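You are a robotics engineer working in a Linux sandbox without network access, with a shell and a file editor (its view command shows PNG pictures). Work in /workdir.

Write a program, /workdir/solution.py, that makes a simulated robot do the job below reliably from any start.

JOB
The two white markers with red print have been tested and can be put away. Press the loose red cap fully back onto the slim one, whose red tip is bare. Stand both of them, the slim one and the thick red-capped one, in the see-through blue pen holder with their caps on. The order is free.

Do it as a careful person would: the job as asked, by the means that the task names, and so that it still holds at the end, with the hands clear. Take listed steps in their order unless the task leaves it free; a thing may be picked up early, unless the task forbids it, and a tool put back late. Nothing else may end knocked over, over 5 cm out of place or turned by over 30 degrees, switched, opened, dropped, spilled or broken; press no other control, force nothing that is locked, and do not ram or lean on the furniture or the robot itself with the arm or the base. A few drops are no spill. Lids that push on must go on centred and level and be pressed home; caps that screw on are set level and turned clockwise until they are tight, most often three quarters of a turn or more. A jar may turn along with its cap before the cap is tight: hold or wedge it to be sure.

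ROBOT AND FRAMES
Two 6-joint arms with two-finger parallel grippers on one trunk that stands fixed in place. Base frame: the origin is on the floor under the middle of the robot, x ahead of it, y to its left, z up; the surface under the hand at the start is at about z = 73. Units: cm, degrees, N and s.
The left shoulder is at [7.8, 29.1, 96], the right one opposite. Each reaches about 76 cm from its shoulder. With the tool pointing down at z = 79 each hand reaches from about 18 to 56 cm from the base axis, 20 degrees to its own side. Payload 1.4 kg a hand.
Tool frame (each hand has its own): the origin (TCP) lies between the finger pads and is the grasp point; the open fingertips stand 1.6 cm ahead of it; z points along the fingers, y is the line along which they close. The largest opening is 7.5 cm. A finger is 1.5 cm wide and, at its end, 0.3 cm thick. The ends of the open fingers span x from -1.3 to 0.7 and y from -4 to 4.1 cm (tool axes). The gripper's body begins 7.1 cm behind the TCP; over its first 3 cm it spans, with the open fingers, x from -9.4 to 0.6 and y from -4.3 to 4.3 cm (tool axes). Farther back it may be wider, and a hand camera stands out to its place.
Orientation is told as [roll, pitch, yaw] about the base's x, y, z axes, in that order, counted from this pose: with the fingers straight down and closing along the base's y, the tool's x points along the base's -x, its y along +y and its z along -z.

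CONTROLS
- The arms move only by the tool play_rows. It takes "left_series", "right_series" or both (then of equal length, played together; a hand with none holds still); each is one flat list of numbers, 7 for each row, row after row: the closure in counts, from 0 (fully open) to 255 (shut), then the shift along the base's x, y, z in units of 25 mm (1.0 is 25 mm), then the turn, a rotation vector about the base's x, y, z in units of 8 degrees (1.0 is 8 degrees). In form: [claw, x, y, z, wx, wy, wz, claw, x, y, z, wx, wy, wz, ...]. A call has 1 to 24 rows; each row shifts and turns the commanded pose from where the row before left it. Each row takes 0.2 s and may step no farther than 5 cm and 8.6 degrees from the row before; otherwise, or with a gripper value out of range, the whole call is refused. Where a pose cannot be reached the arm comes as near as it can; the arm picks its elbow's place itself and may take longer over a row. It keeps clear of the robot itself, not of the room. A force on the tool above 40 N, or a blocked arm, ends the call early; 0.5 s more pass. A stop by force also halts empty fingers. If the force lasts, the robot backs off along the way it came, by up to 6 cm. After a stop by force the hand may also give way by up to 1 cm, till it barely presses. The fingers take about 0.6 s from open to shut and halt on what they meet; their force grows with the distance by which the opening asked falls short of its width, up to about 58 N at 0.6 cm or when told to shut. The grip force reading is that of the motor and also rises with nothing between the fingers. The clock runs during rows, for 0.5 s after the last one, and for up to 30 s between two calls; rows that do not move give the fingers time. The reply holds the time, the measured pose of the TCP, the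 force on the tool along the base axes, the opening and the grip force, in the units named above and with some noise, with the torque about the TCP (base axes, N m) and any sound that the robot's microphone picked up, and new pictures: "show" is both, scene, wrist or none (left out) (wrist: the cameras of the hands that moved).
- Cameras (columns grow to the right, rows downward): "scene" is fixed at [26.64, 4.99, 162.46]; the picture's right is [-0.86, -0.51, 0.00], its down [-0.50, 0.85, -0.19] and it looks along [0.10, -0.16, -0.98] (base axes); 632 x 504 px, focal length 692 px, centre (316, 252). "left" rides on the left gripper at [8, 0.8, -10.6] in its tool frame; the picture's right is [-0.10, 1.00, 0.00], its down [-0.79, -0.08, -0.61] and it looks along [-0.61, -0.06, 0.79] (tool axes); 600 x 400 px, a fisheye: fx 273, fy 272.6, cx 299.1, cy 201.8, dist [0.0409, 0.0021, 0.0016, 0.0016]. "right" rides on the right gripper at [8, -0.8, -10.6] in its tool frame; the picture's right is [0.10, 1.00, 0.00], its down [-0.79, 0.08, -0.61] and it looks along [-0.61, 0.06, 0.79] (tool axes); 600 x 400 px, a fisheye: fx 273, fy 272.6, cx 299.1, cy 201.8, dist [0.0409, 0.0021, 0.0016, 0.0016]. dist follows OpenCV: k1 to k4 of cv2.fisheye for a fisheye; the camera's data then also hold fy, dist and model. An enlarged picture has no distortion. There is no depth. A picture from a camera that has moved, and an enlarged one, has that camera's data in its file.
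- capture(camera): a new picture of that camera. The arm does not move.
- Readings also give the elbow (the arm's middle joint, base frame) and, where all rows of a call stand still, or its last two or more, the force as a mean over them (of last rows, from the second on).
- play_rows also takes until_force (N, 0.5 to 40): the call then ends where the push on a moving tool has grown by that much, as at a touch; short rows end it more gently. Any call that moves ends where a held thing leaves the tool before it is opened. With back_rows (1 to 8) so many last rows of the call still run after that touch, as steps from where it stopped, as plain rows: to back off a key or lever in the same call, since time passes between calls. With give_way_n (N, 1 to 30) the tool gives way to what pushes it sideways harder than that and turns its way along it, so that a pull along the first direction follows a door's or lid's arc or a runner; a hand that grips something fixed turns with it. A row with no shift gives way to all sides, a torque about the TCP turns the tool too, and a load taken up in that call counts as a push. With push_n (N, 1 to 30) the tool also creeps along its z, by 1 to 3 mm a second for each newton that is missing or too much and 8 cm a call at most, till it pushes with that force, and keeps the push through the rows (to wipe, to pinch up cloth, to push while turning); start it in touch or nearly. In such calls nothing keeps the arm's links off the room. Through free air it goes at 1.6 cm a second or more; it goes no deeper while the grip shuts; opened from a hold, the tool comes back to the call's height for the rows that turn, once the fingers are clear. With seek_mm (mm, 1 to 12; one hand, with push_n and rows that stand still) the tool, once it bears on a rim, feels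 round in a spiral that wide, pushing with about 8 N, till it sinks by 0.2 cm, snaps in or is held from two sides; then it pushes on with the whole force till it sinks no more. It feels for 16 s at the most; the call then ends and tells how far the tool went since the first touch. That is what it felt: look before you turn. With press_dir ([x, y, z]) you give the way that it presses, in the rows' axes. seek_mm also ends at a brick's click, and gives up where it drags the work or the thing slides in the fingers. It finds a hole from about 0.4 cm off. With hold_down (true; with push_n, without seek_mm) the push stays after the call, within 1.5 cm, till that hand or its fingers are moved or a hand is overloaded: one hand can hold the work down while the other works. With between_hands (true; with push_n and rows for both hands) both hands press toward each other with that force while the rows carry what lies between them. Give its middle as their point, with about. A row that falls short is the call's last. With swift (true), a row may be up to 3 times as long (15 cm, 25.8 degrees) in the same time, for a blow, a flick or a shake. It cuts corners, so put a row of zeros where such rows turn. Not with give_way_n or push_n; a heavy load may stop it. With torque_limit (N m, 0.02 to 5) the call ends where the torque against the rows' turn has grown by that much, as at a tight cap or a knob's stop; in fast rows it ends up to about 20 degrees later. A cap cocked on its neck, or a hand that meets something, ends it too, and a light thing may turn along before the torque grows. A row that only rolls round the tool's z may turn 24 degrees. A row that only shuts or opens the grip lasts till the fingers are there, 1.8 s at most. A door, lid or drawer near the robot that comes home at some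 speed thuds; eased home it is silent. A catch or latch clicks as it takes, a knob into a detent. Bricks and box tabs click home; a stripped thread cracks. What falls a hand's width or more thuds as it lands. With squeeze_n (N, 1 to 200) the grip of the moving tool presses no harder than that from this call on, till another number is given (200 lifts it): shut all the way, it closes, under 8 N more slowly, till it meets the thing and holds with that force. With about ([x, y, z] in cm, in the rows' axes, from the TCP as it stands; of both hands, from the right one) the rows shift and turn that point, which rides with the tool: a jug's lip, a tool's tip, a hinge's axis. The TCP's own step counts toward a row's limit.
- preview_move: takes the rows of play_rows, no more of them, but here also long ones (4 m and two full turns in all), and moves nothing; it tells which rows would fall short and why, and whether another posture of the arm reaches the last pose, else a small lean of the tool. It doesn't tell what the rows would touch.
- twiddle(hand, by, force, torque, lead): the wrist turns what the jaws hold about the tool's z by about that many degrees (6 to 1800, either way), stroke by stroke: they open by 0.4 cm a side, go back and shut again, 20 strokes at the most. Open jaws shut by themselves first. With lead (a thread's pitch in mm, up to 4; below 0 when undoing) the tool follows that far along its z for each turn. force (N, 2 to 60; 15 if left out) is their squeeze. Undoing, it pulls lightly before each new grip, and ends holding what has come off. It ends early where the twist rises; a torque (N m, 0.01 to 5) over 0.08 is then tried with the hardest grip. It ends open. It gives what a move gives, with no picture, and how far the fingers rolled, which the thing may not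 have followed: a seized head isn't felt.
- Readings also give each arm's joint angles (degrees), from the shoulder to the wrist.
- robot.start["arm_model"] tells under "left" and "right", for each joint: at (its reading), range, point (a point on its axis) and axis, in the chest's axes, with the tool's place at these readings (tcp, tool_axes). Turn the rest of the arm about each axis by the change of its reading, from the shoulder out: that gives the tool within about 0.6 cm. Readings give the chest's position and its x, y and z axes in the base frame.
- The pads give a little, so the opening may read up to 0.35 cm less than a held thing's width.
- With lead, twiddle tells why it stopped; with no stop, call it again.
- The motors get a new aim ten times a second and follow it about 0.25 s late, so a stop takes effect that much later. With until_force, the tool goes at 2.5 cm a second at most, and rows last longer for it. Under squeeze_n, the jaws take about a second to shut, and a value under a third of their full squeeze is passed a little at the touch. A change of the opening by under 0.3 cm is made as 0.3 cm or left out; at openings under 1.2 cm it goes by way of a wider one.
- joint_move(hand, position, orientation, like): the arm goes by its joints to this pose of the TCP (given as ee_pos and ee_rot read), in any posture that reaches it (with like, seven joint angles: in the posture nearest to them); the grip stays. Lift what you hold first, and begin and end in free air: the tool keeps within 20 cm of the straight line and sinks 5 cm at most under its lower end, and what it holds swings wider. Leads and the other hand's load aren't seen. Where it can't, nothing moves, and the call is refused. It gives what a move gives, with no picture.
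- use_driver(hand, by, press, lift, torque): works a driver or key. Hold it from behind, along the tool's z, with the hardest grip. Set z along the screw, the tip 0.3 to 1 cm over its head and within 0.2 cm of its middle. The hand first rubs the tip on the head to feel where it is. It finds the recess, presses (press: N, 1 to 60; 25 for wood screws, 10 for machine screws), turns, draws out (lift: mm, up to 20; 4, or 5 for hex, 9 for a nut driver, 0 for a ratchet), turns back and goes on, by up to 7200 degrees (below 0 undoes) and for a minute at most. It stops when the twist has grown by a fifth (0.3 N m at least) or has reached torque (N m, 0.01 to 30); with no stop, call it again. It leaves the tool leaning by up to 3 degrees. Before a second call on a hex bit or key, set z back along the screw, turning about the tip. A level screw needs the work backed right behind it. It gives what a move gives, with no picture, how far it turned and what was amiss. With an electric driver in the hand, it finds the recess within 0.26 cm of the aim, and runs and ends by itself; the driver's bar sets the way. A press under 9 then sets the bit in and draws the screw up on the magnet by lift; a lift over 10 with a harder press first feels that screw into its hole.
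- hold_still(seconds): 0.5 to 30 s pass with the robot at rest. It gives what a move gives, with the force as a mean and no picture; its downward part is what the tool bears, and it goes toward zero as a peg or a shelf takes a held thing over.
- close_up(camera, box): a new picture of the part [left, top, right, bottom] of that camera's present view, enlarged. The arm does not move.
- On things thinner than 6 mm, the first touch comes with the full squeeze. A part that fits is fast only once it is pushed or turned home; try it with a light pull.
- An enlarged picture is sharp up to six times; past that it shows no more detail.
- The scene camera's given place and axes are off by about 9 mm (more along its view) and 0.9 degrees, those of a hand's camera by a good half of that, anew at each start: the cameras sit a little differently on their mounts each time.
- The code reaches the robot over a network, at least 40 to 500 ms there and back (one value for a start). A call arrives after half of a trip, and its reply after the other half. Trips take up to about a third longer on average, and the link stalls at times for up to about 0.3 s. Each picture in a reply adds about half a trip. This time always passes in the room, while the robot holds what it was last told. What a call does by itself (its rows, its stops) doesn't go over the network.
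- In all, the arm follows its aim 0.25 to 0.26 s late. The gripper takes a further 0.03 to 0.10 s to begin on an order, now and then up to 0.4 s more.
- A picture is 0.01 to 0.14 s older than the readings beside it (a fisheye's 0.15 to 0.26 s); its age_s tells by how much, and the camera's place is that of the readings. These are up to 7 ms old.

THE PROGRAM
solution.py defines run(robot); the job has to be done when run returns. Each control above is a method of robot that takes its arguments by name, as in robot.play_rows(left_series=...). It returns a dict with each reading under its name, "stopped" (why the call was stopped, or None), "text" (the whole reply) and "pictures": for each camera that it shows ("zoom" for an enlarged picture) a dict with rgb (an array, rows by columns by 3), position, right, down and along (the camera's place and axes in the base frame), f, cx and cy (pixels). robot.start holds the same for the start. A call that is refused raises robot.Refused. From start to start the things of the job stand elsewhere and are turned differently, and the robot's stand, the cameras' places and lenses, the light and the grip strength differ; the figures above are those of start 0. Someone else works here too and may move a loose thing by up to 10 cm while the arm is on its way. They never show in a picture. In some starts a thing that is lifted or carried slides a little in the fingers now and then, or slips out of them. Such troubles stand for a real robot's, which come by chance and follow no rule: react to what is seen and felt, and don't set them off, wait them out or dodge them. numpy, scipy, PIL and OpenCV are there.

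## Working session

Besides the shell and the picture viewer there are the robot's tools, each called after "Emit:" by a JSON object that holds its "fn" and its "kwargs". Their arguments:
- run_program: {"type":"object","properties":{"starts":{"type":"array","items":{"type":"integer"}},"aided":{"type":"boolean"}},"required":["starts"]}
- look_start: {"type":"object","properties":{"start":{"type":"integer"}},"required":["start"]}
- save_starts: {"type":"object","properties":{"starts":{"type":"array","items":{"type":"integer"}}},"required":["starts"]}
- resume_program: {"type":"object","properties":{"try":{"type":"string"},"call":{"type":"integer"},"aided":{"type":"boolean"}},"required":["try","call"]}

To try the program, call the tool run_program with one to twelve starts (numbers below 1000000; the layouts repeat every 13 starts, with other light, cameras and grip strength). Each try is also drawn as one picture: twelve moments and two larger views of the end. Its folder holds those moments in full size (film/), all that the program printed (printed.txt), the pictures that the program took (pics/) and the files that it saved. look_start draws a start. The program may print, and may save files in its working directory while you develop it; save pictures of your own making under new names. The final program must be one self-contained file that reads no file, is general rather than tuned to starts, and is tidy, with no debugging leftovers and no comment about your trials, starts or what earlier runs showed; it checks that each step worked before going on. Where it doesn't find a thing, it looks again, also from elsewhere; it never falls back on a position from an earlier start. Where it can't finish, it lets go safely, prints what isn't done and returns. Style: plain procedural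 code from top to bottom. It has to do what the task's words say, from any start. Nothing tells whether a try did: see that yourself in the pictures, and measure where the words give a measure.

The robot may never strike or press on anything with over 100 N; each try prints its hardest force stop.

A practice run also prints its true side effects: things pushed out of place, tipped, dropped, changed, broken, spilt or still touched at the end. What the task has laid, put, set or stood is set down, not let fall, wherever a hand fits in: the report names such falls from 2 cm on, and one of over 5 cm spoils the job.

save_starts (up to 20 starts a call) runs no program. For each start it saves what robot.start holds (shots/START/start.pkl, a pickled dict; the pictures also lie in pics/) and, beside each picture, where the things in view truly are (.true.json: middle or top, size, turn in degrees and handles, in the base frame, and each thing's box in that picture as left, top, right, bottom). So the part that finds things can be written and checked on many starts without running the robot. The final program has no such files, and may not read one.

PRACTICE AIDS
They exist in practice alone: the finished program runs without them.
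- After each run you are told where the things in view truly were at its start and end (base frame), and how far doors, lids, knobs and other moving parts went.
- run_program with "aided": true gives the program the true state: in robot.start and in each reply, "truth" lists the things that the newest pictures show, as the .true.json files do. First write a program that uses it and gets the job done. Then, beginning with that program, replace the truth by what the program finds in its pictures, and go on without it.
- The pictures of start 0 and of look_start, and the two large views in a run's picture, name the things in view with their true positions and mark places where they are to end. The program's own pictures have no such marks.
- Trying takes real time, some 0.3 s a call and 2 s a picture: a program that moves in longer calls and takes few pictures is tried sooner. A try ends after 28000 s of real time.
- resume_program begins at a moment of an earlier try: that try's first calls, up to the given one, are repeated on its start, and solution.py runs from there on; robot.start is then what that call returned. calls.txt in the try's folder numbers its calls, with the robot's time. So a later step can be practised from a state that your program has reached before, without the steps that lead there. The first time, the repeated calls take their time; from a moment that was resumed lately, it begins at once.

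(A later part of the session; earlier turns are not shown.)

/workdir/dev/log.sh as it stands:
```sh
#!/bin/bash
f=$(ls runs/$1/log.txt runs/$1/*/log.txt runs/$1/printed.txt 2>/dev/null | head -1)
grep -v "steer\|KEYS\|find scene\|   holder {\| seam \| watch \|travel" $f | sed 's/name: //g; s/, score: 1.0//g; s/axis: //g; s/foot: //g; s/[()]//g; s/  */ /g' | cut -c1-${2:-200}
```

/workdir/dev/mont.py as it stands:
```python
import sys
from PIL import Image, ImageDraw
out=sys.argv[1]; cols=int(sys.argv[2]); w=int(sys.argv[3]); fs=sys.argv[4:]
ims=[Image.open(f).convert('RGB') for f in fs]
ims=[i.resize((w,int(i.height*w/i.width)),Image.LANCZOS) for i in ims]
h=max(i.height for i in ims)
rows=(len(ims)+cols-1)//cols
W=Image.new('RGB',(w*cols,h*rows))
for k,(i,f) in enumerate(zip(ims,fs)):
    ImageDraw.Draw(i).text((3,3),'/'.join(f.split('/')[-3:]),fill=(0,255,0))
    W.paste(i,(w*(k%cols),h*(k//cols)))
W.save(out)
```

View /tmp/m.jpg

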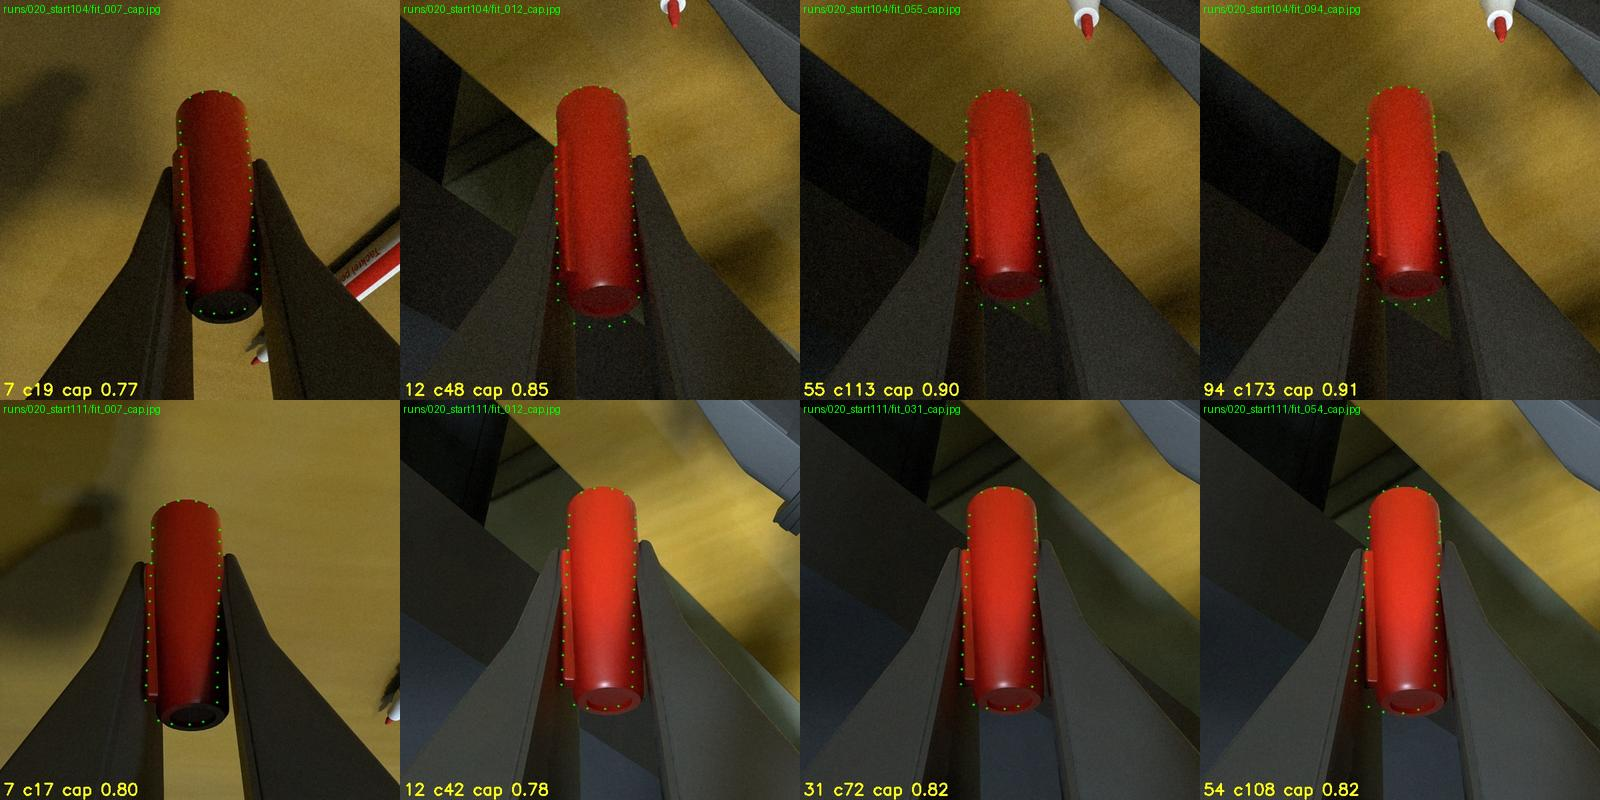

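```bash
cd /workdir && python3 dev/mont.py /tmp/m.jpg 4 400 runs/020_start105/fit_0{08,09,10}_*.jpg runs/020_start104/fit_0{10,11}_*.jpg runs/020_start111/fit_0{10,11}_*.jpg runs/020_start109/fit_009*; grep -A12 "pick bare" runs/020_start109/printed.txt | grep "steer\|touch\|STOP\|gap\|TEXT" | cut -c1-170 | head -40; ls runs/020_start109/film
```

```text
[28|21]       steer r by [ 0.75  2.15 -4.36] off [-0.06  0.3   0.06] 0.7 lag [ 0.23  0.15 -0.31] w [0.1 1.6 1.8 0.  0.5 0.3] Fz 2.0
[30|23]       steer r by [-0.21 -0.38 -1.63] off [-0.74 -0.07 -0.51] 1.6 lag [-0.16 -0.1  -0.54] w [0.2 1.2 1.3 0.6 0.5 0.3] Fz 2.5
[31|24]       steer r by [0.74 0.07 0.51] off [0.47 0.15 0.17] 0.9 lag [0.59 0.04 0.74] w [0.3 1.3 0.8 0.3 0.5 0.3] Fz -2.0
[32|25]       steer r by [-0.47 -0.15 -0.17] off [-0.07 -0.   -0.13] 0.3 lag [0.06 0.03 0.55] w [0.3 0.  0.9 0.1 0.5 0.3] Fz -1.4
[32|26]       steer r by [ 0.07  0.   -0.4 ] off [-0.08 -0.    0.19] 0.1 lag [0.17 0.03 0.36] w [0.3 0.3 0.9 0.4 0.5 0.4] Fz 0.0
[33|27]       steer r by [ 0.08  0.   -0.4 ] off [-0.04 -0.04  0.32] 0.1 lag [ 0.24 -0.05  0.03] w [0.3 0.8 0.7 0.7 0.4 0.5] Fz 0.7
[34|28]       steer r by [ 0.04  0.04 -0.4 ] off [0.37 0.06 0.59] 0.8 lag [ 0.26  0.11 -0.27] w [0.3 1.4 0.3 0.8 0.4 0.5] Fz 1.5
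[34|28]    touch 1.27
[37|30]    gap 0.0
[40|32]       steer r by [0. 0. 5.] off [0.25 0.06 0.05] 0.1 lag [ 0.3  -0.    0.92] w [0.3 0.5 0.  0.  0.5 0.3] Fz -1.9
[50|40]       steer r by [ 0.85  1.98 -4.33] off [-0.27  0.14 -0.08] 0.8 lag [ 0.19  0.08 -0.36] w [0.1 0.6 0.8 0.6 0.5 0.9] Fz 1.0
[52|42]       steer r by [-0.05 -0.29 -1.54] off [0.75 0.55 0.92] 2.0 lag [-1.04 -0.54 -1.63] w [0.  0.9 2.3 0.9 0.  1.1] Fz 4.9
[52|43]       steer r by [-0.75 -0.55 -0.92] off [0.61 0.51 0.64] 2.1 lag [-1.69 -1.06 -2.22] w [0.1 0.  2.4 0.  1.1 1.2] Fz 5.9
[54|44]       steer r by [-0.61 -0.51 -0.64] off [0.35 0.01 0.42] 1.0 lag [-2.07 -1.07 -2.56] w [0.  0.5 2.4 0.4 1.4 1.4] Fz 7.7
[64|52]       steer r by [ 0.87  2.11 -4.25] off [0.8  0.48 0.56] 1.5 lag [-0.11  0.08 -0.31] w [0.  0.1 0.  0.7 0.8 0.8] Fz 1.6
[66|54]       steer r by [-0.98 -0.52 -2.17] off [0.94 0.41 1.04] 2.0 lag [-0.98 -0.42 -1.35] w [0.1 0.6 1.5 0.8 0.  0.6] Fz 3.3
[67|55]       steer r by [-0.94 -0.41 -1.04] off [0.8  0.5  0.76] 2.4 lag [-1.86 -0.93 -2.07] w [0.1 0.  1.8 0.  0.  0.6] Fz 6.2
[68|56]       steer r by [-0.8  -0.5  -0.76] off [0.39 0.01 0.45] 1.3 lag [-2.29 -0.95 -2.43] w [0.  0.  1.1 1.1 0.3 0.6] Fz 5.8
[79|64]       steer r by [ 0.82  2.02 -4.52] off [0.25 0.32 0.12] 1.0 lag [-0.03  0.04 -0.42] w [0.  0.7 1.3 0.2 0.  0.7] Fz 1.6
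[80|66]       steer r by [-0.48 -0.37 -1.74] off [0.23 0.46 0.43] 1.7 lag [-1.   -0.61 -1.41] w [0.1 1.3 1.1 0.  0.  0. ] Fz 4.4
[81|67]       steer r by [-0.23 -0.46 -0.43] off [0.31 0.33 0.43] 1.0 lag [-0.66 -0.79 -1.36] w [0.2 1.3 0.1 0.  0.5 0.6] Fz 4.0
[82|68]       steer r by [-0.31 -0.33 -0.43] off [0.55 0.22 0.42] 1.1 lag [-1.28 -1.03 -1.8 ] w [0.2 1.3 1.  0.  0.9 0.8] Fz 5.5
[83|69]       steer r by [-0.55 -0.22 -0.4 ] off [0.54 0.19 0.33] 1.4 lag [-1.84 -1.23 -2.1 ] w [0.2 0.  1.2 0.  1.4 1. ] Fz 6.0
[84|70]       steer r by [-0.54 -0.19 -0.4 ] off [0.45 0.29 0.33] 1.5 lag [-2.34 -1.41 -2.38] w [0.1 0.  0.8 0.  1.8 0.9] Fz 5.4
[85|71]       steer r by [-0.45 -0.29 -0.4 ] off [ 0.14 -0.2   0.39] 0.5 lag [-1.9  -1.21 -2.4 ] w [0.  0.4 0.6 0.  1.3 0.8] Fz 5.2
[85|71]    touch 1.77
[85|71]    gap 3.98
[87|73]       steer r by [0. 0. 5.] off [-0.54 -0.52 -1.23] 2.0 lag [ 0.4  -0.24  0.93] w [0.2 2.1 2.3 0.6 0.  0. ] Fz -2.2
00_0s.png
01_10s.png
02_17s.png
03_28s.png
04_40s.png
05_43s.png
06_57s.png
07_57s.png
08_68s.png
09_77s.png
10_82s.png
11_87s.png
```

View /tmp/m.jpg

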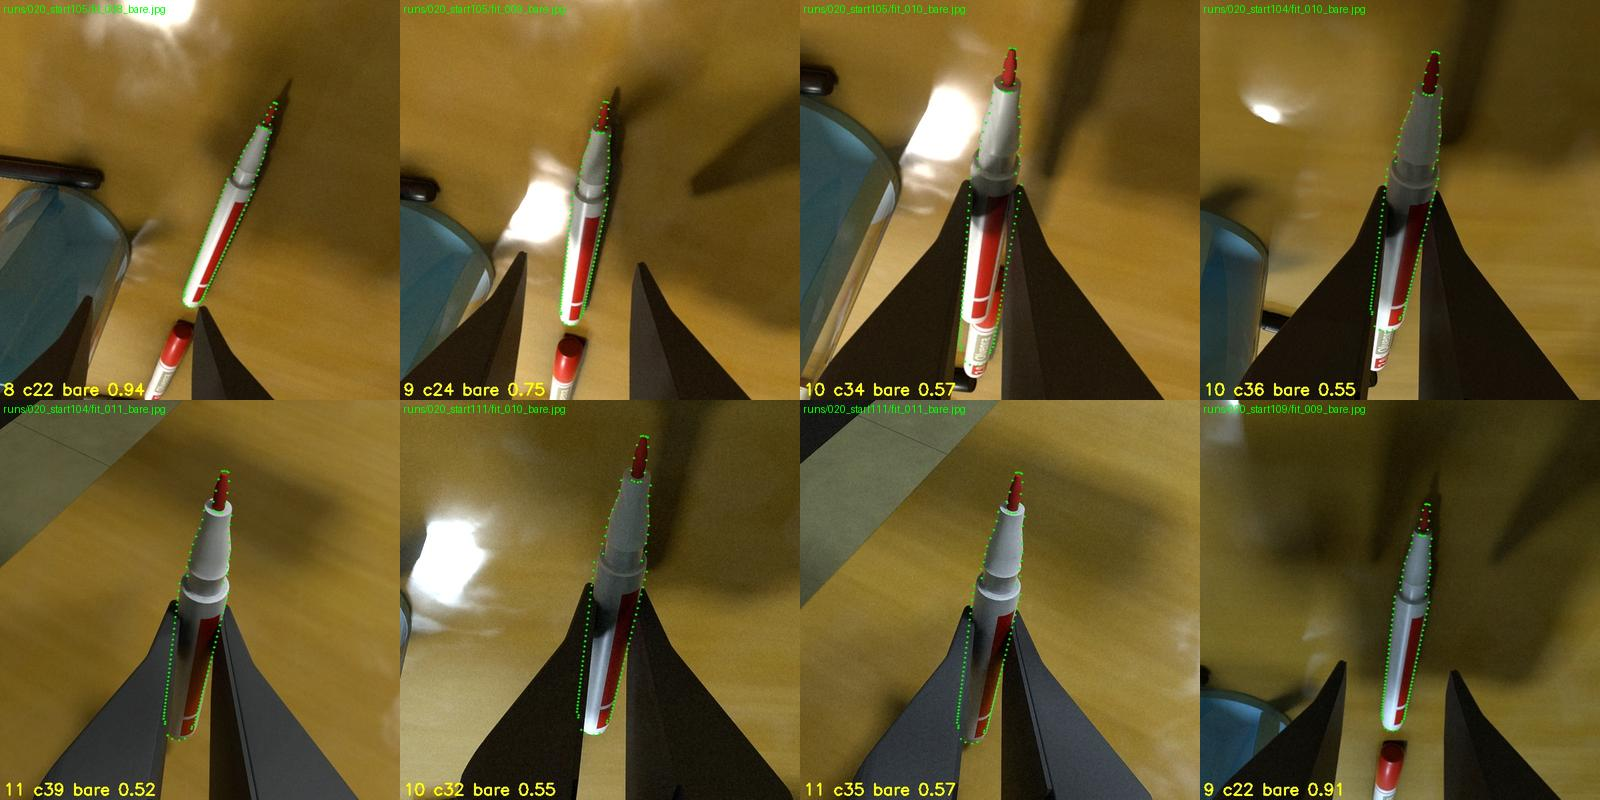

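View /workdir/runs/020_start109/film.png

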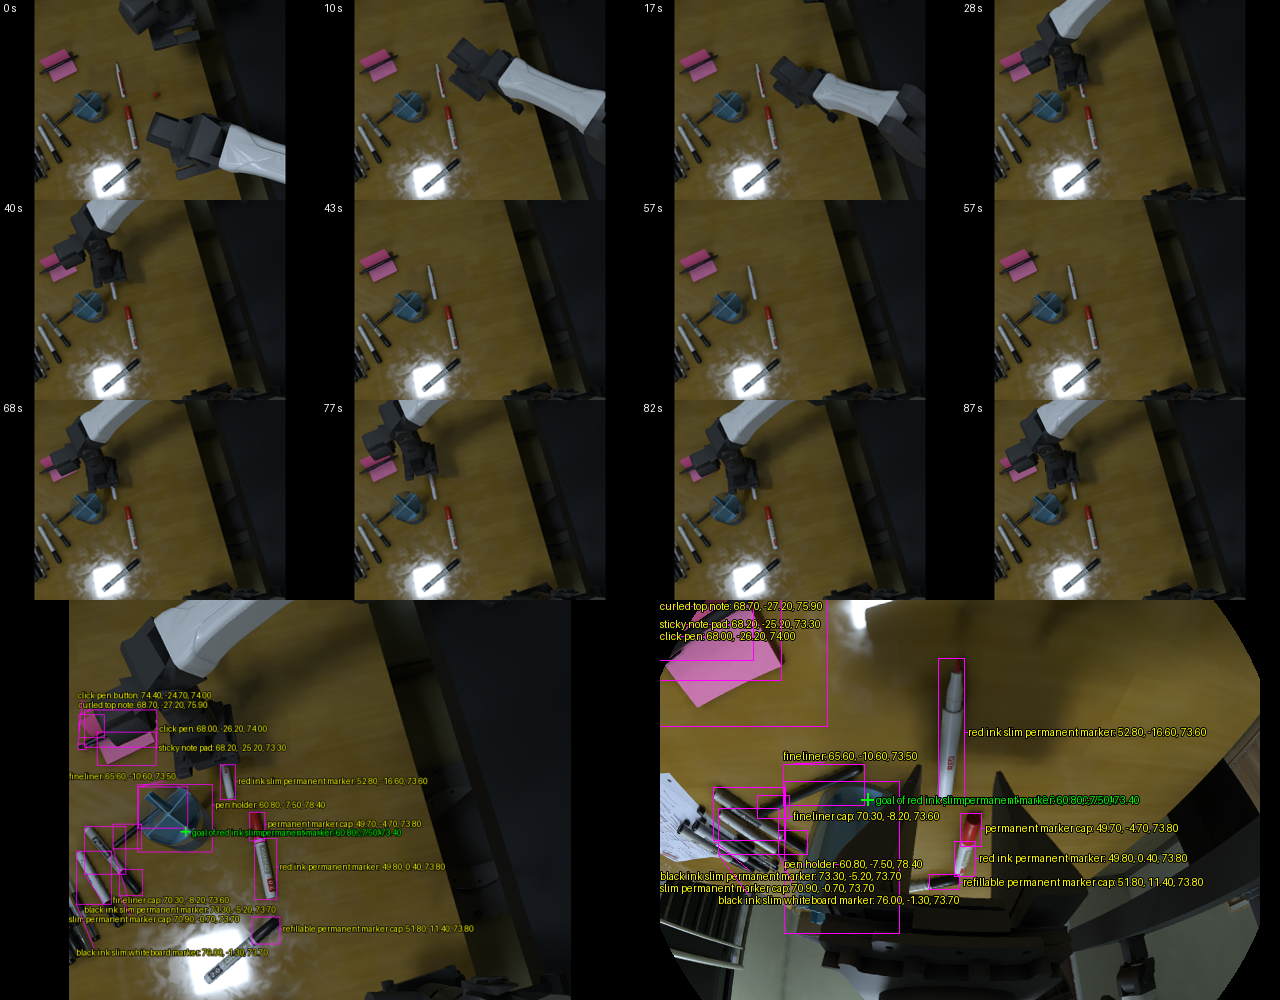

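```bash
cd /workdir && ls runs | tr '\n' ' '; cat > dev/touch.py <<'EOF'
import re,glob,sys,os
import numpy as np
for pat in sys.argv[1:]:
  for d in sorted(glob.glob('runs/'+pat)):
    f=d+'/log.txt' if os.path.exists(d+'/log.txt') else d+'/printed.txt'
    L=open(f).read().split('\n')
    for i,l in enumerate(L):
        m=re.search(r'\] +(touch|stand|floor|set down|rim) (\S+)',l)
        if not m: continue
        seq=[];j=i-1
        while j>0 and len(seq)<9:
            if 'steer' in L[j]:
                v=[np.array(x.split(),float) for x in re.findall(r'\[([-\d\. e]+)\]',L[j].split(']',1)[1])]
                seq.append((v[0][2],v[0][2]+v[1][2],v[2][2],float(L[j].split()[-1])))
                if v[0][2]<-1.0: break
            elif 'travel' in L[j]: break
            j-=1
        print(d[5:].replace('start',''),m.group(1),m.group(2),' | '.join(f'{a:.1f}>{b:.2f} L{c:.2f} F{e:.0f}' for a,b,c,e in seq[::-1]))
EOF
python3 dev/touch.py '01[6-9]*' '020*' | grep -v " rim\| floor" | cut -c1-230
```

```text
002_start1 003_start1 004_start11 004_start2 004_start3 005_start3 006_start2 007_start2 008_start2 009_start3 010_start3 011_start100 011_start101 011_start104 012_start100 013_start100 014_start100 015_start100 016_start101 017_start101 018_start104 018_start105 018_start106 019_start104 020_start104 020_start105 020_start107 020_start108 020_start109 020_start111 016_101 touch 0.87 -1.8>-1.83 L-0.61 F1 | -0.4>-0.12 L-0.43 F2 | -0.4>-0.40 L-0.62 F1 | -0.4>-0.02 L-0.78 F2 | -0.4>-0.03 L-1.34 F3
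016_101 touch 1.22 -1.9>-1.51 L-0.40 F3 | -0.3>-0.46 L-0.29 F1 | -0.4>-0.09 L-0.72 F4 | -0.4>-0.05 L-1.07 F7 | -0.4>-0.03 L-1.16 F10
016_101 touch 0.96 -1.8>-1.79 L-0.38 F2 | -0.4>-0.11 L-0.05 F2 | -0.4>-0.39 L-0.39 F3 | -0.4>0.00 L-0.79 F4 | -0.4>-0.02 L-1.17 F5
016_101 set down -0.11 -2.4>-2.44 L-0.06 F2 | -0.4>-0.48 L0.01 F2 | -0.4>-0.28 L-0.11 F1 | -0.4>-0.42 L-0.09 F2 | -0.4>-0.34 L-0.20 F3 | -0.4>-0.11 L-0.49 F2 | -0.4>-0.11 L-0.78 F5 | -0.4>-0.09 L-0.80 F5
016_101 touch 0.64 -1.4>-1.43 L-0.22 F2 | -0.4>-0.40 L-0.20 F2 | -0.4>-0.37 L-0.25 F3 | -0.4>-0.02 L-0.63 F5 | -0.4>-0.02 L-1.00 F10
016_101 stand -0.18 -1.6>-1.52 L-0.06 F2 | -0.4>-0.39 L-0.12 F2 | -0.4>-0.45 L-0.06 F2 | -0.4>-0.40 L-0.06 F2 | -0.4>-0.26 L-0.22 F1 | -0.4>-0.16 L-0.46 F5 | -0.4>-0.03 L-0.83 F4 | -0.4>-0.02 L-1.21 F5
016_101 stand -0.22 -1.6>-1.54 L0.01 F1 | -0.4>-0.43 L-0.11 F2 | -0.4>-0.29 L-0.28 F2 | -0.4>-0.42 L-0.18 F2 | -0.4>-0.29 L-0.29 F3 | -0.4>-0.26 L-0.15 F3 | -0.4>-0.03 L-0.73 F4 | -0.4>-0.05 L-1.08 F5
016_101 set down 1.92 -2.7>-2.29 L-0.86 F3 | -0.4>-0.04 L-1.21 F6 | -0.4>-0.17 L-1.44 F8 | -0.4>-0.06 L-1.77 F10
016_101 set down 0.7 -2.5>-2.41 L-0.43 F2 | -0.4>-0.54 L-0.28 F1 | -0.4>-0.38 L-0.31 F1 | -0.4>-0.24 L-0.47 F4 | -0.4>-0.02 L-0.85 F4 | -0.4>-0.02 L-1.23 F6
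018_104 touch 0.26 -1.6>-1.64 L-0.46 F2 | -0.4>-0.28 L-0.33 F4 | -0.4>-0.13 L-0.69 F2 | -0.4>-0.59 L-0.49 F2 | -0.4>-0.18 L-0.67 F3 | -0.4>-0.03 L-1.04 F6 | -0.4>-0.02 L-1.49 F7
018_104 touch 0.33 -1.4>-1.45 L-0.46 F0 | -0.4>-0.53 L-0.33 F1 | -0.4>-0.31 L-0.42 F2 | -0.4>-0.22 L-0.63 F3 | -0.4>-0.04 L-0.97 F6 | -0.4>0.01 L-1.37 F6
018_104 stand -0.06 -1.4>-1.31 L-0.07 F-0 | -0.4>-0.22 L-0.24 F1 | -0.4>-0.42 L-0.22 F2 | -0.4>-0.32 L-0.31 F4 | -0.4>-0.44 L-0.27 F2 | -0.4>-0.13 L-0.54 F4 | -0.4>-0.04 L-1.02 F2 | -0.4>-0.05 L-1.28 F6
018_104 stand 0.08 -1.5>-1.24 L0.03 F4 | -0.4>-0.27 L-0.31 F-1 | -0.4>-0.24 L-0.47 F2 | -0.4>-0.50 L-0.37 F2 | -0.4>-0.32 L-0.34 F-0 | -0.4>-0.29 L-0.44 F3 | -0.4>-0.03 L-0.81 F4 | -0.4>-0.02 L-1.22 F4
018_104 stand -0.24 -1.5>-1.41 L-0.11 F2 | -0.4>-0.57 L0.06 F2 | -0.4>-0.24 L-0.12 F2 | -0.4>-0.26 L-0.26 F2 | -0.4>-0.44 L-0.22 F4 | -0.4>-0.27 L-0.32 F3 | -0.4>-0.03 L-0.68 F1 | -0.4>-0.03 L-1.05 F4
018_104 stand -0.07 -1.6>-1.51 L0.02 F4 | -0.4>-0.24 L-0.27 F2 | -0.4>-0.38 L-0.28 F2 | -0.4>-0.25 L-0.43 F2 | -0.4>-0.32 L-0.36 F2 | -0.4>-0.33 L-0.16 F2 | -0.4>-0.04 L-0.63 F3 | -0.4>-0.05 L-1.13 F5
018_104 set down 0.55 -1.8>-1.51 L0.70 F1 | -0.4>-0.82 L0.58 F2 | -0.4>-0.27 L0.60 F1 | -0.4>-0.32 L0.43 F2 | -0.4>-0.06 L0.06 F5 | -0.4>-0.03 L-0.33 F8
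018_104 set down 0.13 -2.7>-2.61 L-0.56 F1 | -0.4>-0.53 L-0.43 F1 | -0.4>-0.31 L-0.51 F2 | -0.4>-0.36 L-0.55 F2 | -0.4>-0.47 L-0.21 F3 | -0.4>-0.07 L-0.56 F3 | -0.4>-0.01 L-0.95 F4
018_105 touch 0.1 -1.6>-1.65 L-0.78 F1 | -0.4>-0.61 L-0.57 F1 | -0.4>-0.30 L-0.67 F2 | -0.4>-0.39 L-0.68 F3 | -0.4>-0.04 L-1.04 F3 | -0.4>-0.03 L-1.41 F6
018_105 set down -0.07 -2.7>-2.61 L-0.51 F2 | -0.4>-0.45 L-0.46 F1 | -0.4>-0.39 L-0.47 F2 | -0.4>-0.39 L-0.48 F1 | -0.4>-0.42 L-0.46 F2 | -0.4>-0.19 L-0.56 F3 | -0.4>-0.03 L-1.03 F6 | -0.4>-0.05 L-1.38 F6
018_105 touch -0.31 -1.5>-1.57 L-0.39 F3 | -0.4>-0.30 L-0.32 F2 | -0.4>-0.50 L-0.36 F2 | -0.4>-0.29 L-0.47 F2 | -0.4>-0.33 L-0.54 F3 | -0.4>-0.28 L-0.66 F3 | -0.4>-0.02 L-1.04 F4 | -0.4>-0.03 L-1.41 F6
018_105 touch -0.23 -1.5>-1.66 L-0.49 F2 | -0.4>-0.32 L-0.57 F0 | -0.4>-0.37 L-0.47 F3 | -0.4>-0.47 L-0.40 F2 | -0.4>-0.33 L-0.59 F0 | -0.4>-0.01 L-0.98 F2 | -0.4>-0.05 L-1.33 F6
018_105 touch 0.86 -1.6>-1.95 L-0.30 F1 | 0.4>0.60 L0.36 F-2 | -0.2>-0.15 L0.31 F-1 | -0.4>-0.45 L-0.74 F3 | -0.4>-0.20 L-0.95 F4 | -0.4>-0.02 L-1.33 F6 | -0.4>-0.02 L-1.80 F8
018_105 stand 0.27 -1.3>-1.19 L-0.28 F4 | -0.4>-0.34 L-0.25 F-1 | -0.4>-0.33 L-0.32 F4 | -0.4>-0.40 L-0.32 F2 | -0.4>-0.24 L-0.66 F1 | -0.4>-0.04 L-0.93 F4 | -0.4>-0.03 L-1.34 F4
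018_105 stand 0.21 -1.7>-1.61 L-0.27 F2 | -0.4>-0.56 L-0.17 F2 | -0.4>-0.31 L-0.25 F-0 | -0.4>-0.39 L-0.26 F2 | -0.4>-0.07 L-0.57 F2 | -0.4>-0.01 L-0.96 F3
018_105 stand 0.2 -1.9>-1.91 L-0.39 F2 | -0.4>-0.54 L-0.28 F1 | -0.4>-0.38 L-0.30 F2 | -0.4>-0.27 L-0.43 F3 | -0.4>-0.07 L-0.76 F2 | -0.4>-0.03 L-1.12 F3
018_105 stand 0.03 -1.8>-1.74 L-0.26 F3 | -0.4>-0.45 L-0.29 F3 | -0.4>-0.28 L-0.40 F2 | -0.4>-0.25 L-0.55 F1 | -0.4>-0.43 L-0.53 F2 | -0.4>-0.02 L-0.91 F4 | -0.4>-0.07 L-1.33 F6
018_105 set down -0.22 -2.0>-2.14 L0.41 F3 | -0.4>-0.42 L0.41 F1 | -0.4>-0.45 L0.20 F1 | -0.4>-0.39 L0.17 F1 | -0.4>-0.49 L0.25 F2 | -0.4>-0.16 L-0.01 F6 | -0.4>0.01 L-0.30 F7 | -0.4>-0.03 L-0.70 F10
018_105 set down 0.02 -2.8>-2.72 L-0.63 F1 | -0.4>-0.48 L-0.54 F2 | -0.4>-0.48 L-0.48 F1 | -0.4>-0.45 L-0.43 F1 | -0.4>-0.18 L-0.64 F2 | -0.4>-0.20 L-0.84 F3 | -0.4>-0.02 L-1.24 F4 | -0.4>-0.03 L-1.60 F8
018_106 touch 0.73 -1.4>-1.40 L-0.02 F1 | -0.4>-0.24 L-0.18 F2 | -0.4>-0.43 L-0.36 F1 | -0.4>-0.06 L-0.70 F3 | -0.4>-0.02 L-0.98 F4
018_106 touch 0.14 -1.4>-1.04 L-0.42 F1 | -0.3>-0.54 L-0.28 F2 | 0.2>0.30 L0.53 F-1 | -0.4>-0.17 L-0.46 F3 | -0.4>-0.43 L-0.42 F2 | -0.4>-0.58 L-0.22 F2 | -0.4>-0.17 L-0.45 F5 | -0.4>-0.04 L-0.91 F9 | -0.4>-0.05 L-1.25 F12
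018_106 stand 0.16 -1.5>-1.43 L-0.27 F4 | -0.4>-0.40 L-0.27 F1 | -0.4>-0.29 L-0.38 F2 | -0.4>-0.44 L-0.34 F2 | -0.4>-0.19 L-0.34 F3 | -0.4>-0.03 L-0.83 F2 | -0.4>-0.05 L-1.19 F2
018_106 set down -0.5 -4.0>-3.96 L-1.77 F1 | -0.4>-0.56 L-1.61 F1 | -0.4>-0.63 L-1.38 F2 | -0.4>-0.07 L-1.69 F2 | -0.4>-0.76 L-1.66 F-0 | -0.4>-0.22 L-1.84 F3 | -0.4>-0.10 L-2.14 F4 | -0.4>-0.05 L-2.53 F4
018_106 touch 0.07 -1.9>-2.05 L-0.01 F2 | 0.2>0.75 L1.02 F-2 | -0.6>-0.42 L-0.15 F1 | -0.4>-0.53 L-0.02 F-1 | -0.4>-0.46 L0.04 F2 | -0.4>-0.21 L-0.15 F1 | -0.4>-0.26 L0.10 F1 | -0.4>-0.08 L-0.23 F4 | -0.4>-0.02 L-0.84 F5
020_104 touch 0.35 -1.3>-1.50 L-0.31 F-2 | 0.2>-0.02 L0.21 F-0 | 0.3>0.02 L0.44 F-2 | -0.4>-0.15 L-0.55 F2 | -0.4>-0.36 L-0.27 F2 | -0.4>-0.36 L-0.51 F3 | -0.4>-0.01 L-0.90 F4 | -0.4>-0.03 L-1.27 F7
020_104 stand 0.11 -1.6>-1.55 L-0.01 F4 | -0.4>-0.46 L0.05 F2 | -0.4>-0.38 L-0.09 F-2 | -0.4>-0.06 L-0.28 F1 | -0.4>-0.30 L-0.39 F1 | -0.4>-0.12 L-0.65 F4 | -0.4>-0.07 L-0.98 F5
020_104 stand 0.13 -1.6>-1.57 L-0.13 F4 | -0.4>-0.41 L-0.12 F0 | -0.4>-0.50 L-0.02 F3 | -0.4>-0.18 L-0.31 F4 | -0.4>-0.28 L-0.43 F2 | -0.4>-0.04 L-0.79 F5 | -0.4>-0.04 L-1.15 F5
020_104 stand 0.07 -2.8>-2.49 L-1.39 F2 | -0.4>-0.35 L-1.50 F1 | -0.4>-0.35 L-1.51 F2 | -0.4>-0.34 L-1.57 F2 | -0.4>-0.39 L-1.57 F2 | -0.4>-0.20 L-1.77 F2 | -0.4>-0.04 L-2.13 F4 | -0.4>-0.02 L-2.51 F6
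020_105 touch 0.9 -1.5>-1.34 L-0.48 F1 | -0.1>-0.15 L-0.67 F1 | -0.4>-0.32 L-0.76 F2 | -0.4>-0.24 L-0.77 F3 | -0.4>0.00 L-1.17 F4 | -0.4>-0.01 L-1.56 F5
020_107 touch 0.29 -1.7>-1.72 L-0.43 F3 | -0.4>-0.48 L-0.32 F0 | -0.4>-0.45 L-0.31 F2 | -0.4>-0.18 L-0.53 F4 | -0.4>-0.02 L-0.91 F5 | -0.4>-0.02 L-1.29 F8
020_107 stand 0.49 -1.5>-1.28 L-0.19 F3 | -0.4>-0.39 L-0.20 F2 | -0.4>-0.44 L-0.13 F2 | -0.4>-0.22 L-0.31 F2 | -0.4>-0.14 L-0.57 F2 | -0.4>-0.01 L-0.96 F-0
020_107 stand 0.33 -2.5>-2.24 L-1.23 F3 | -0.4>-0.46 L-1.05 F2 | -0.4>-0.56 L-1.02 F3 | -0.4>-0.26 L-1.25 F2 | -0.4>-0.06 L-1.48 F2 | -0.4>-0.04 L-1.93 F4
020_107 stand 0.14 -2.5>-2.43 L-1.14 F2 | -0.4>-0.35 L-1.19 F4 | -0.4>-0.26 L-1.33 F3 | -0.4>-0.48 L-1.24 F1 | -0.4>-0.21 L-1.43 F0 | -0.4>-0.07 L-1.76 F4 | -0.4>-0.02 L-2.14 F4
020_108 touch 0.13 -1.6>-1.78 L-0.46 F2 | 0.1>0.17 L-0.18 F1 | -0.0>-0.08 L0.20 F-2 | -0.4>-0.30 L-0.46 F2 | -0.4>-0.20 L-0.65 F2 | -0.4>-0.41 L-0.64 F3 | -0.4>-0.39 L-0.65 F2 | -0.4>0.00 L-0.83 F4 | -0.4>-0.02 L-1.31 F6
020_108 stand 0.55 -1.6>-1.46 L-0.26 F-1 | -0.4>-0.21 L-0.45 F0 | -0.4>-0.42 L-0.63 F2 | -0.4>-0.32 L-0.49 F2 | -0.4>-0.06 L-0.83 F5 | -0.4>-0.03 L-1.36 F5
020_108 stand 0.45 -3.2>-3.31 L-1.53 F2 | -0.4>-0.40 L-1.61 F3 | -0.4>-0.31 L-1.70 F2 | -0.4>-0.21 L-1.89 F2 | -0.4>-0.05 L-2.24 F3 | -0.4>-0.01 L-2.62 F5
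020_108 stand 0.26 -3.1>-3.13 L-1.44 F2 | -0.4>-0.23 L-1.62 F1 | -0.4>-0.55 L-1.47 F2 | -0.4>-0.33 L-1.74 F4 | -0.4>-0.04 L-2.10 F3 | -0.4>-0.06 L-2.58 F1
020_109 touch 1.27 -1.6>-2.14 L-0.54 F2 | 0.5>0.68 L0.74 F-2 | -0.2>-0.30 L0.55 F-1 | -0.4>-0.21 L0.36 F0 | -0.4>-0.08 L0.03 F1 | -0.4>0.19 L-0.27 F2
020_109 touch 1.77 -1.7>-1.31 L-1.41 F4 | -0.4>0.00 L-1.36 F4 | -0.4>-0.01 L-1.80 F6 | -0.4>-0.07 L-2.10 F6 | -0.4>-0.07 L-2.38 F5 | -0.4>-0.01 L-2.40 F5
020_111 touch 0.3 -1.6>-1.66 L-0.61 F2 | -0.4>-0.53 L-0.40 F0 | -0.4>-0.26 L-0.54 F2 | -0.4>-0.35 L-0.70 F2 | -0.4>-0.04 L-1.06 F4 | -0.4>-0.01 L-1.45 F6
020_111 stand 1.15 -1.2>-1.11 L0.01 F3 | -0.4>-0.32 L-0.13 F2 | -0.4>-0.09 L-0.44 F1 | -0.4>-0.04 L-0.92 F4 | -0.4>-0.04 L-1.28 F2
020_111 stand 1.12 -1.5>-1.45 L0.05 F3 | -0.4>-0.38 L-0.06 F4 | -0.4>-0.03 L-0.53 F4 | -0.4>-0.02 L-0.82 F5
020_111 stand 1.06 -1.4>-1.39 L-0.00 F2 | -0.4>-0.45 L0.05 F2 | -0.4>-0.03 L-0.35 F4 | -0.4>-0.01 L-0.74 F1
```

```bash
cd /workdir && grep -n -A48 "^def press_cap" runs/018_start106/solution.py; grep -n -A14 "^def pressing_lead" runs/018_start106/solution.py; dev/log.sh 018_start106 170 | grep -B3 -A12 "press" | head -50; dev/log.sh 020_start107 170 | grep "thread\|press\|TRUTH\|RESULT\|TEXT" | head -40
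```

```text
1357:def press_cap(home):
1358-    """Slide the cap over the nib, feel for the neck and push, harder each time. True once it is heard to snap."""
1359-    axis, cap = in_hand("right")["axis"], state["held"]["left"]
1360-    state["snapped"] = False
1361-    height = lower("left", home, 1.4, axis)
1362-    debug("   slid", height)
1363-    if holding("bare") and not holding("cap"):
1364-        grip("left", OPENING)
1365-        if cap_on_marker() and settle("left", raised(home, 0.5), 0.25):
1366-            grip("left", 0)
1367-            state["held"]["left"], height = cap, 0.5
1368-    for force in (18, 24, 30):
1369-        if holding("bare") and holding("cap") and height is not None and height < 2.4 and not state["snapped"]:
1370-            play("left", [], 4, push_n=force, seek_mm=3, press_dir=(-axis).tolist())
1371-            debug("   press", force, hand_pose("left")[0] - home[0], "F", state["reply"]["left_ft_force"])
1372-    return state["snapped"]
1373-
1374-
1375-def cap_marker():
1376-    """One attempt to press the cap onto the slim marker and lay that down."""
1377-    plan = take_marker_and_cap() and best_capping()
1378-    debug("capping", plan)
1379-    if not plan:
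1380-        return False
1381-    _, spot, marker_side, cap_side = plan
1382-    if not stand_marker(spot, marker_side):
1383-        return False
1384-    debug_save("align", plan=plan)
1385-    marker = bring_cap(cap_side)
1386-    home = marker and align_cap(marker, cap_side)
1387-    snapped = home and press_cap(home)
1388-    if snapped:
1389-        state["held"]["left"] = None
1390-        grip("left", OPENING)
1391-    rise("left", 5.5, 1.0)
1392-    state["capped"] = bool(snapped and (not holding("bare") or cap_on_marker()))
1393-    debug_truth("red ink slim permanent marker", "slim permanent marker cap")
1394-    park("left")
1395-    if state["capped"] and holding("bare"):
1396-        state["held"]["right"]["name"] = "slim"
1397-        put_down("right", storing_grips("slim"))
1398-    return state["capped"]
1399-
1400-
1401-# ---------------------------------------------------------------- a marker into the holder
1402-
1403-def sight_of_holder(hand, offset):
1404-    """The other hand's sight of the carried marker's butt from a compartment's mouth; None if it does not see both."""
1405-    marker, known = in_hand(hand), state["holder"]
[136|115] slid 1.33
[151|116] STOP stopped in row 4 left hand: it sank and bears again, or is held from two sides; the commanded pose is now the measured one
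[151|116] TEXT [the left tool went since the first touch: [-0.01, -0.13, -1.23], heard: snap, stopped in row 4 left hand: it sank and bears again, or is held from two sid
[151|116] press 18 [ 0. -0.32 0.09] F [1.0, -0.2, 0.8]
[154|119] seat cap mid [31.38 -4.1 84.79] axis [ 0.02 -0. 1. ] score 0.85 9.28
[154|119] TRUTH slim [31.2, -4.1, 79.4] y49 t3; cap [31.3, -3.9, 84.5] y162 t3
[158|120] put down 0.57
[173|129] set down -0.5
[181|136] SURVEY [47.7 -3.69 83.9 ] [slim mid [39.96 4.53 73.65] axis [-0.88 -0.48 0. ] score 0.96]
[181|136] TRUTH thick [50.6, -5.1, 80.0] y-132 t0; slim [41.2, 5.6, 73.7] y119 t90; cap [36.8, 3.1, 73.6] y-61 t90; holder [48.6, -3.0, 78.4] y45 t0
[181|136] take slim 0.37, left, {slim, [11.43, 0. , 4.36], [-0.96, 0. , -0.28]}, [ 0.48, -0.88, 0. ]
[187|138] pick slim mid [41.24 6.4 73.94] axis [-0.86 -0.52 0.01] score 0.77 at [35.11 2.11 81.6 ]
[189|140] pick slim mid [41.3 6.37 73.82] axis [-0.85 -0.52 0.01] score 0.81 at [36.68 3.24 78.27]
[198|149] touch 0.07
[201|151] gap 1.33
[202|153] grip left {slim, [11.43, 0. , 4.36], [-0.96, 0. , -0.28]} -> {slim, [11.23, 0.01, 4.2 ], [-0.97, -0. , -0.26], score: 0.79} gap 1.33
[18|14] TRUTH thick [39.8, 5.4, 73.8] y179 t90; slim [40.0, -11.6, 73.6] y180 t90; holder [50.2, -4.5, 78.4] y12 t0; cap [29.9, -3.0, 75.1] y180 t0
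[87|57] thread halt 0 mouth 14.17 miss [-0.37 -0.45 -0.01] 0.58 lean 7.34 way [-0. -0.02 1. ]
[87|57] TRUTH slim [26.9, 10.2, 79.4] y73 t4; cap [26.3, 10.2, 89.2] y145 t5
[93|62] thread halt 0 mouth 13.24 miss [-0.2 0.37 0.01] 0.43 lean 0.3 way [0.01 0.07 1. ]
[93|62] TRUTH slim [26.9, 10.2, 79.4] y73 t4; cap [26.3, 10.9, 88.4] y145 t2
[96|65] thread halt 0 mouth 13.71 miss [0.07 0.03 0. ] 0.07 lean 0.19 way [-0. 0.05 1. ]
[96|65] TRUTH slim [26.9, 10.2, 79.4] y73 t4; cap [26.5, 10.6, 88.8] y145 t2
[103|71] thread halt 1 mouth 12.14 miss [-0.11 -0.01 -0. ] 0.11 lean 0.28 way [-0.03 0.04 1. ]
[103|71] TRUTH slim [26.9, 10.2, 79.4] y73 t4; cap [26.4, 10.4, 87.3] y145 t2
[110|77] thread halt 2 mouth 10.71 miss [-0.11 0.03 0. ] 0.12 lean 0.89 way [-0.07 0.05 1. ]
[110|77] TRUTH slim [26.9, 10.2, 79.4] y73 t3; cap [26.5, 10.4, 85.8] y145 t2
[116|82] thread halt 2 mouth 10.95 miss [ 0.07 -0.03 -0. ] 0.08 lean 0.98 way [-0.07 0.04 1. ]
[116|82] TRUTH slim [26.9, 10.2, 79.4] y73 t3; cap [26.7, 10.4, 86.0] y145 t2
[121|87] thread halt 3 mouth 9.96 miss [-0.01 0.04 0. ] 0.04 lean 2.65 way [-0.06 0.03 1. ]
[121|87] TRUTH slim [26.9, 10.2, 79.4] y73 t3; cap [26.6, 10.5, 85.0] y145 t2
[141|88] TEXT [the left tool went since the first touch: [-0.03, -0.02, -0.04]]
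[141|88] press 18 [27.09 10.29 86.27] F [-2.0, 0.0, 10.2]
[158|89] TEXT [the left tool went since the first touch: [-0.02, -0.04, 0.0]]
[158|89] press 24 [27. 10.13 86.3 ] F [1.6, 0.0, 10.3]
[167|90] TEXT [the left tool went since the first touch: [-0.02, -0.03, -0.01], heard: snap, stopped in row 4 left hand: it sank and bears again, or is held from two side
[167|90] press 30 [27.04 10.11 86.34] F [1.0, -0.7, 1.6]
[167|90] RESULT True
[169|91] TEXT [heard: pop]
[201|107] thread halt 0 mouth 14.35 miss [-0.57 -0.56 -0.01] 0.79 lean 7.32 way [-0. -0.01 1. ]
[201|107] TRUTH slim [26.9, 10.1, 79.4] y68 t3; cap [26.2, 9.8, 89.4] y129 t5
[207|112] thread halt 0 mouth 13.6 miss [0.23 0.16 0. ] 0.28 lean 0.67 way [-0.01 -0. 1. ]
[207|112] TRUTH slim [26.9, 10.0, 79.4] y68 t3; cap [26.7, 10.6, 88.7] y130 t2
[213|117] thread halt 0 mouth 13.73 miss [0.02 0.07 0. ] 0.08 lean 0.15 way [-0.01 -0.02 1. ]
[213|117] TRUTH slim [26.9, 10.0, 79.4] y68 t3; cap [26.6, 10.4, 88.8] y130 t1
[220|123] thread halt 1 mouth 12.32 miss [0.07 0.02 0. ] 0.07 lean 0.62 way [-0.02 0.04 1. ]
[220|123] TRUTH slim [26.9, 10.0, 79.4] y68 t3; cap [26.6, 10.3, 87.4] y130 t2
[227|129] thread halt 2 mouth 10.77 miss [-0.08 -0.04 -0. ] 0.09 lean 0.51 way [-0.01 0.05 1. ]
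[227|129] TRUTH slim [26.8, 10.0, 79.4] y68 t3; cap [26.5, 10.2, 85.8] y129 t1
[232|134] thread halt 3 mouth 9.79 miss [-0.11 0.06 0. ] 0.13 lean 1.94 way [-0.03 0.03 1. ]
[232|134] TRUTH slim [26.8, 10.0, 79.4] y68 t3; cap [26.6, 10.3, 84.9] y129 t1
[252|135] TEXT [the left tool went since the first touch: [-0.03, -0.01, -0.04]]
[252|135] press 18 [27.37 9.76 86.23] F [1.0, -0.7, 10.8]
[269|136] TEXT [the left tool went since the first touch: [-0.04, -0.03, -0.01]]
[269|136] press 24 [27.33 9.77 86.25] F [2.1, -1.7, 9.5]
[286|137] TEXT [the left tool went since the first touch: [-0.05, -0.02, -0.01]]
```

```bash
cd /workdir && for r in 010_start3 011_start100 013_start100 015_start100 016_start101; do echo $r $(grep -c pressing_lead runs/$r/solution.py); done; grep -n -A40 "^def press_cap" runs/016_start101/solution.py | cut -d- -f2-; grep -A16 "^def pressing_lead" runs/016_start101/solution.py; grep -h "  press\|snap" runs/01[0-7]*/printed.txt | cut -c1-200 | head -40
```

```text
010_start3 0
011_start100 0
013_start100 0
015_start100 2
016_start101 2
1359:def press_cap(axis):
    """Push the cap along the marker's axis, harder step by step till it is heard to snap, and ease off again."""
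    start, mouth, drift = hand_pose("left"), in_hand("left")["foot"], np.zeros(3)
    for force in (6, 12, 18, 24, 30):
        offset = start[0] - hand_pose("left")[0]
        drift += 0.5 * across(offset, axis)
        pose = start[0] + drift - axis * (offset @ axis), start[1]
        if state["snapped"] or not push("left", pressing_lead("left", mouth, -force * axis), pose):
            break
        debug("   press", force, hand_pose("left")[0] - start[0], turn_vector(hand_pose("left")[1] @ start[1].T), "F", state["reply"]["left_ft_force"], "R", hand_pose("right")[0])
    debug_truth("red ink slim permanent marker", "slim permanent marker cap")
    push("left", state["slack"]["left"].mean(0), start)


def cap_on_marker():
    """The cap, if the right hand's camera shows it sitting on the marker that this hand holds."""
    marker = in_hand("right")
    guess = make_thing("cap", along(marker, SHOULDER + 0.3), marker["axis"])
    view = look_closely("right", [along(marker, 8), along(guess, CAP_LENGTH)], 1)
    normal = np.cross(UP, guess["foot"] - view["position"])
    cap = fit_thing(view, guess, [0.5, 0.1, 0.0], [2, 0], [0.4, 0.2, 0.1, 0.05], normal, (0, 1.2))
    debug("   seat", show(cap), (cap["foot"] - marker["foot"]) @ marker["axis"])
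    return cap if cap["score"] > SEEN else None


def cap_marker():
    """One attempt to press the cap onto the slim marker and lay that down."""
    plan = take_marker_and_cap() and best_capping()
    debug("capping", plan)
    if not plan:
        return False
    _, spot, marker_side, cap_side = plan
    if not stand_marker(spot, marker_side):
        return False
    debug_save("align", plan=plan)
    marker = bring_cap(cap_side)
    home = marker and align_cap(marker, cap_side)
    state["snapped"] = False
    if home:
        axis = in_hand("right")["axis"]
        height = lower("left", home, 1.4, axis)
def pressing_lead(hand, point, force):
    """By how much each joint's aim has to lead for the hand to press at a point with that force (N)."""
    _, places, axes = chain(hand, joints_for(hand, hand_pose(hand)))
    twist = np.degrees(np.cross(axes, (point - places) / 100) @ force / STIFFNESS)
    low, high = state["slack"][hand]
    return twist + low + (high - low) * ramp(twist, -0.3, 0.3)


def set_opening(hand, gap):
    """The fingers go to this opening with the hand's next move."""
    state["claw"][hand] = 255 * max(0.0, 1 - gap / 7.5)


def grip(hand, gap, squeeze=200):
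    """Open the fingers to gap, or shut them with 0."""
    set_opening(hand, gap)
    play(hand, [], 2, squeeze_n=squeeze)
[234|162]    press 8 [-0.09  0.11 -0.06] [0.2  0.07 0.13] F [1.1, -2.1, 8.2] R [31.78 -4.6  81.38]
[236|163]    press 14 [-0.2   0.24 -0.22] [0.85 0.5  0.15] F [-3.1, 3.5, 13.4] R [31.77 -4.59 81.37]
[237|164] TEXT [heard: snap]
[237|164]    press 20 [-0.23  0.3  -0.42] [1.23 0.78 0.07] F [-0.9, 0.0, 19.3] R [31.78 -4.59 81.36]
[239|165]    press 26 [-0.39  0.51 -0.84] [2.12 1.5  0.16] F [-1.5, -0.2, 25.6] R [31.78 -4.59 81.38]
[240|166]    press 32 [-0.48  0.54 -1.18] [2.83 2.01 0.15] F [-0.9, -1.2, 32.5] R [31.78 -4.59 81.37]
[251|229]    press 8 [-0.07  0.08  0.05] [0.04 0.27 0.23] F [-0.7, 0.0, 1.6] R [27.8   1.29 80.39]
[252|230]    press 14 [-0.06  0.12  0.02] [0.23 0.16 0.29] F [-1.3, 0.9, 7.0] R [27.8   1.29 80.39]
[254|231]    press 20 [ 0.    0.12 -0.1 ] [0.42 0.06 0.36] F [-1.1, 0.7, 13.0] R [27.8   1.29 80.38]
[254|232] TEXT [heard: snap]
[254|232]    press 26 [ 0.02  0.15 -0.24] [0.55 0.03 0.32] F [-2.6, 0.6, 18.2] R [27.8   1.29 80.37]
[154|125]    press 6 [ 0.    0.03 -0.01] [ 0.2  -0.23 -0.1 ] F [1.4, -2.9, 7.1] R [27.62  1.31 80.62]
[156|126]    press 12 [ 0.02  0.07 -0.1 ] [ 0.47 -0.26 -0.38] F [-2.3, 3.2, 13.1] R [27.62  1.32 80.61]
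[156|127] TEXT [heard: snap]
[156|127]    press 18 [ 0.09  0.09 -0.22] [ 0.67 -0.35 -0.42] F [0.1, -0.2, 17.6] R [27.63  1.32 80.6 ]
[211|166]    press 6 [-0.09  0.01 -0.01] [ 0.15 -0.28 -0.36] F [-1.6, 2.4, 6.5] R [27.58  5.19 80.75]
[212|167]    press 12 [ 0.01  0.12 -0.12] [ 0.42 -0.15 -0.18] F [-1.4, 0.2, 12.4] R [27.58  5.19 80.75]
[213|168] TEXT [heard: snap]
[213|168]    press 18 [ 0.    0.11 -0.24] [ 0.62 -0.22 -0.21] F [-2.7, 0.5, 17.5] R [27.58  5.19 80.74]
[264|207]    press 6 [ 0.05  0.09 -0.01] [ 0.14 -0.14 -0.  ] F [-0.7, 0.4, 7.6] R [29.73  1.25 80.79]
[266|208]    press 12 [ 0.05  0.11 -0.09] [ 0.29 -0.28 -0.1 ] F [1.8, -2.3, 13.1] R [29.73  1.25 80.78]
[267|209]    press 18 [-0.01  0.13 -0.17] [ 0.62 -0.22 -0.31] F [-2.8, 2.4, 19.1] R [29.73  1.26 80.76]
[268|210]    press 24 [-0.07  0.34 -0.39] [ 1.1  -0.16 -0.26] F [-1.3, 0.6, 24.6] R [29.75  1.26 80.76]
[269|211]    press 30 [-0.1   0.43 -0.79] [ 1.77 -0.04 -0.19] F [1.2, -1.9, 31.3] R [29.75  1.26 80.75]
270.4 [29.13, 2.55, 85.52] [-1.2, -22.7, -134.4] F [0.2, -0.5, 1.7] R [29.71, 1.23, 80.92] stopped in row 4 (left hand): it sank and bears again, or is held from two sides; the commanded pose is now t
```

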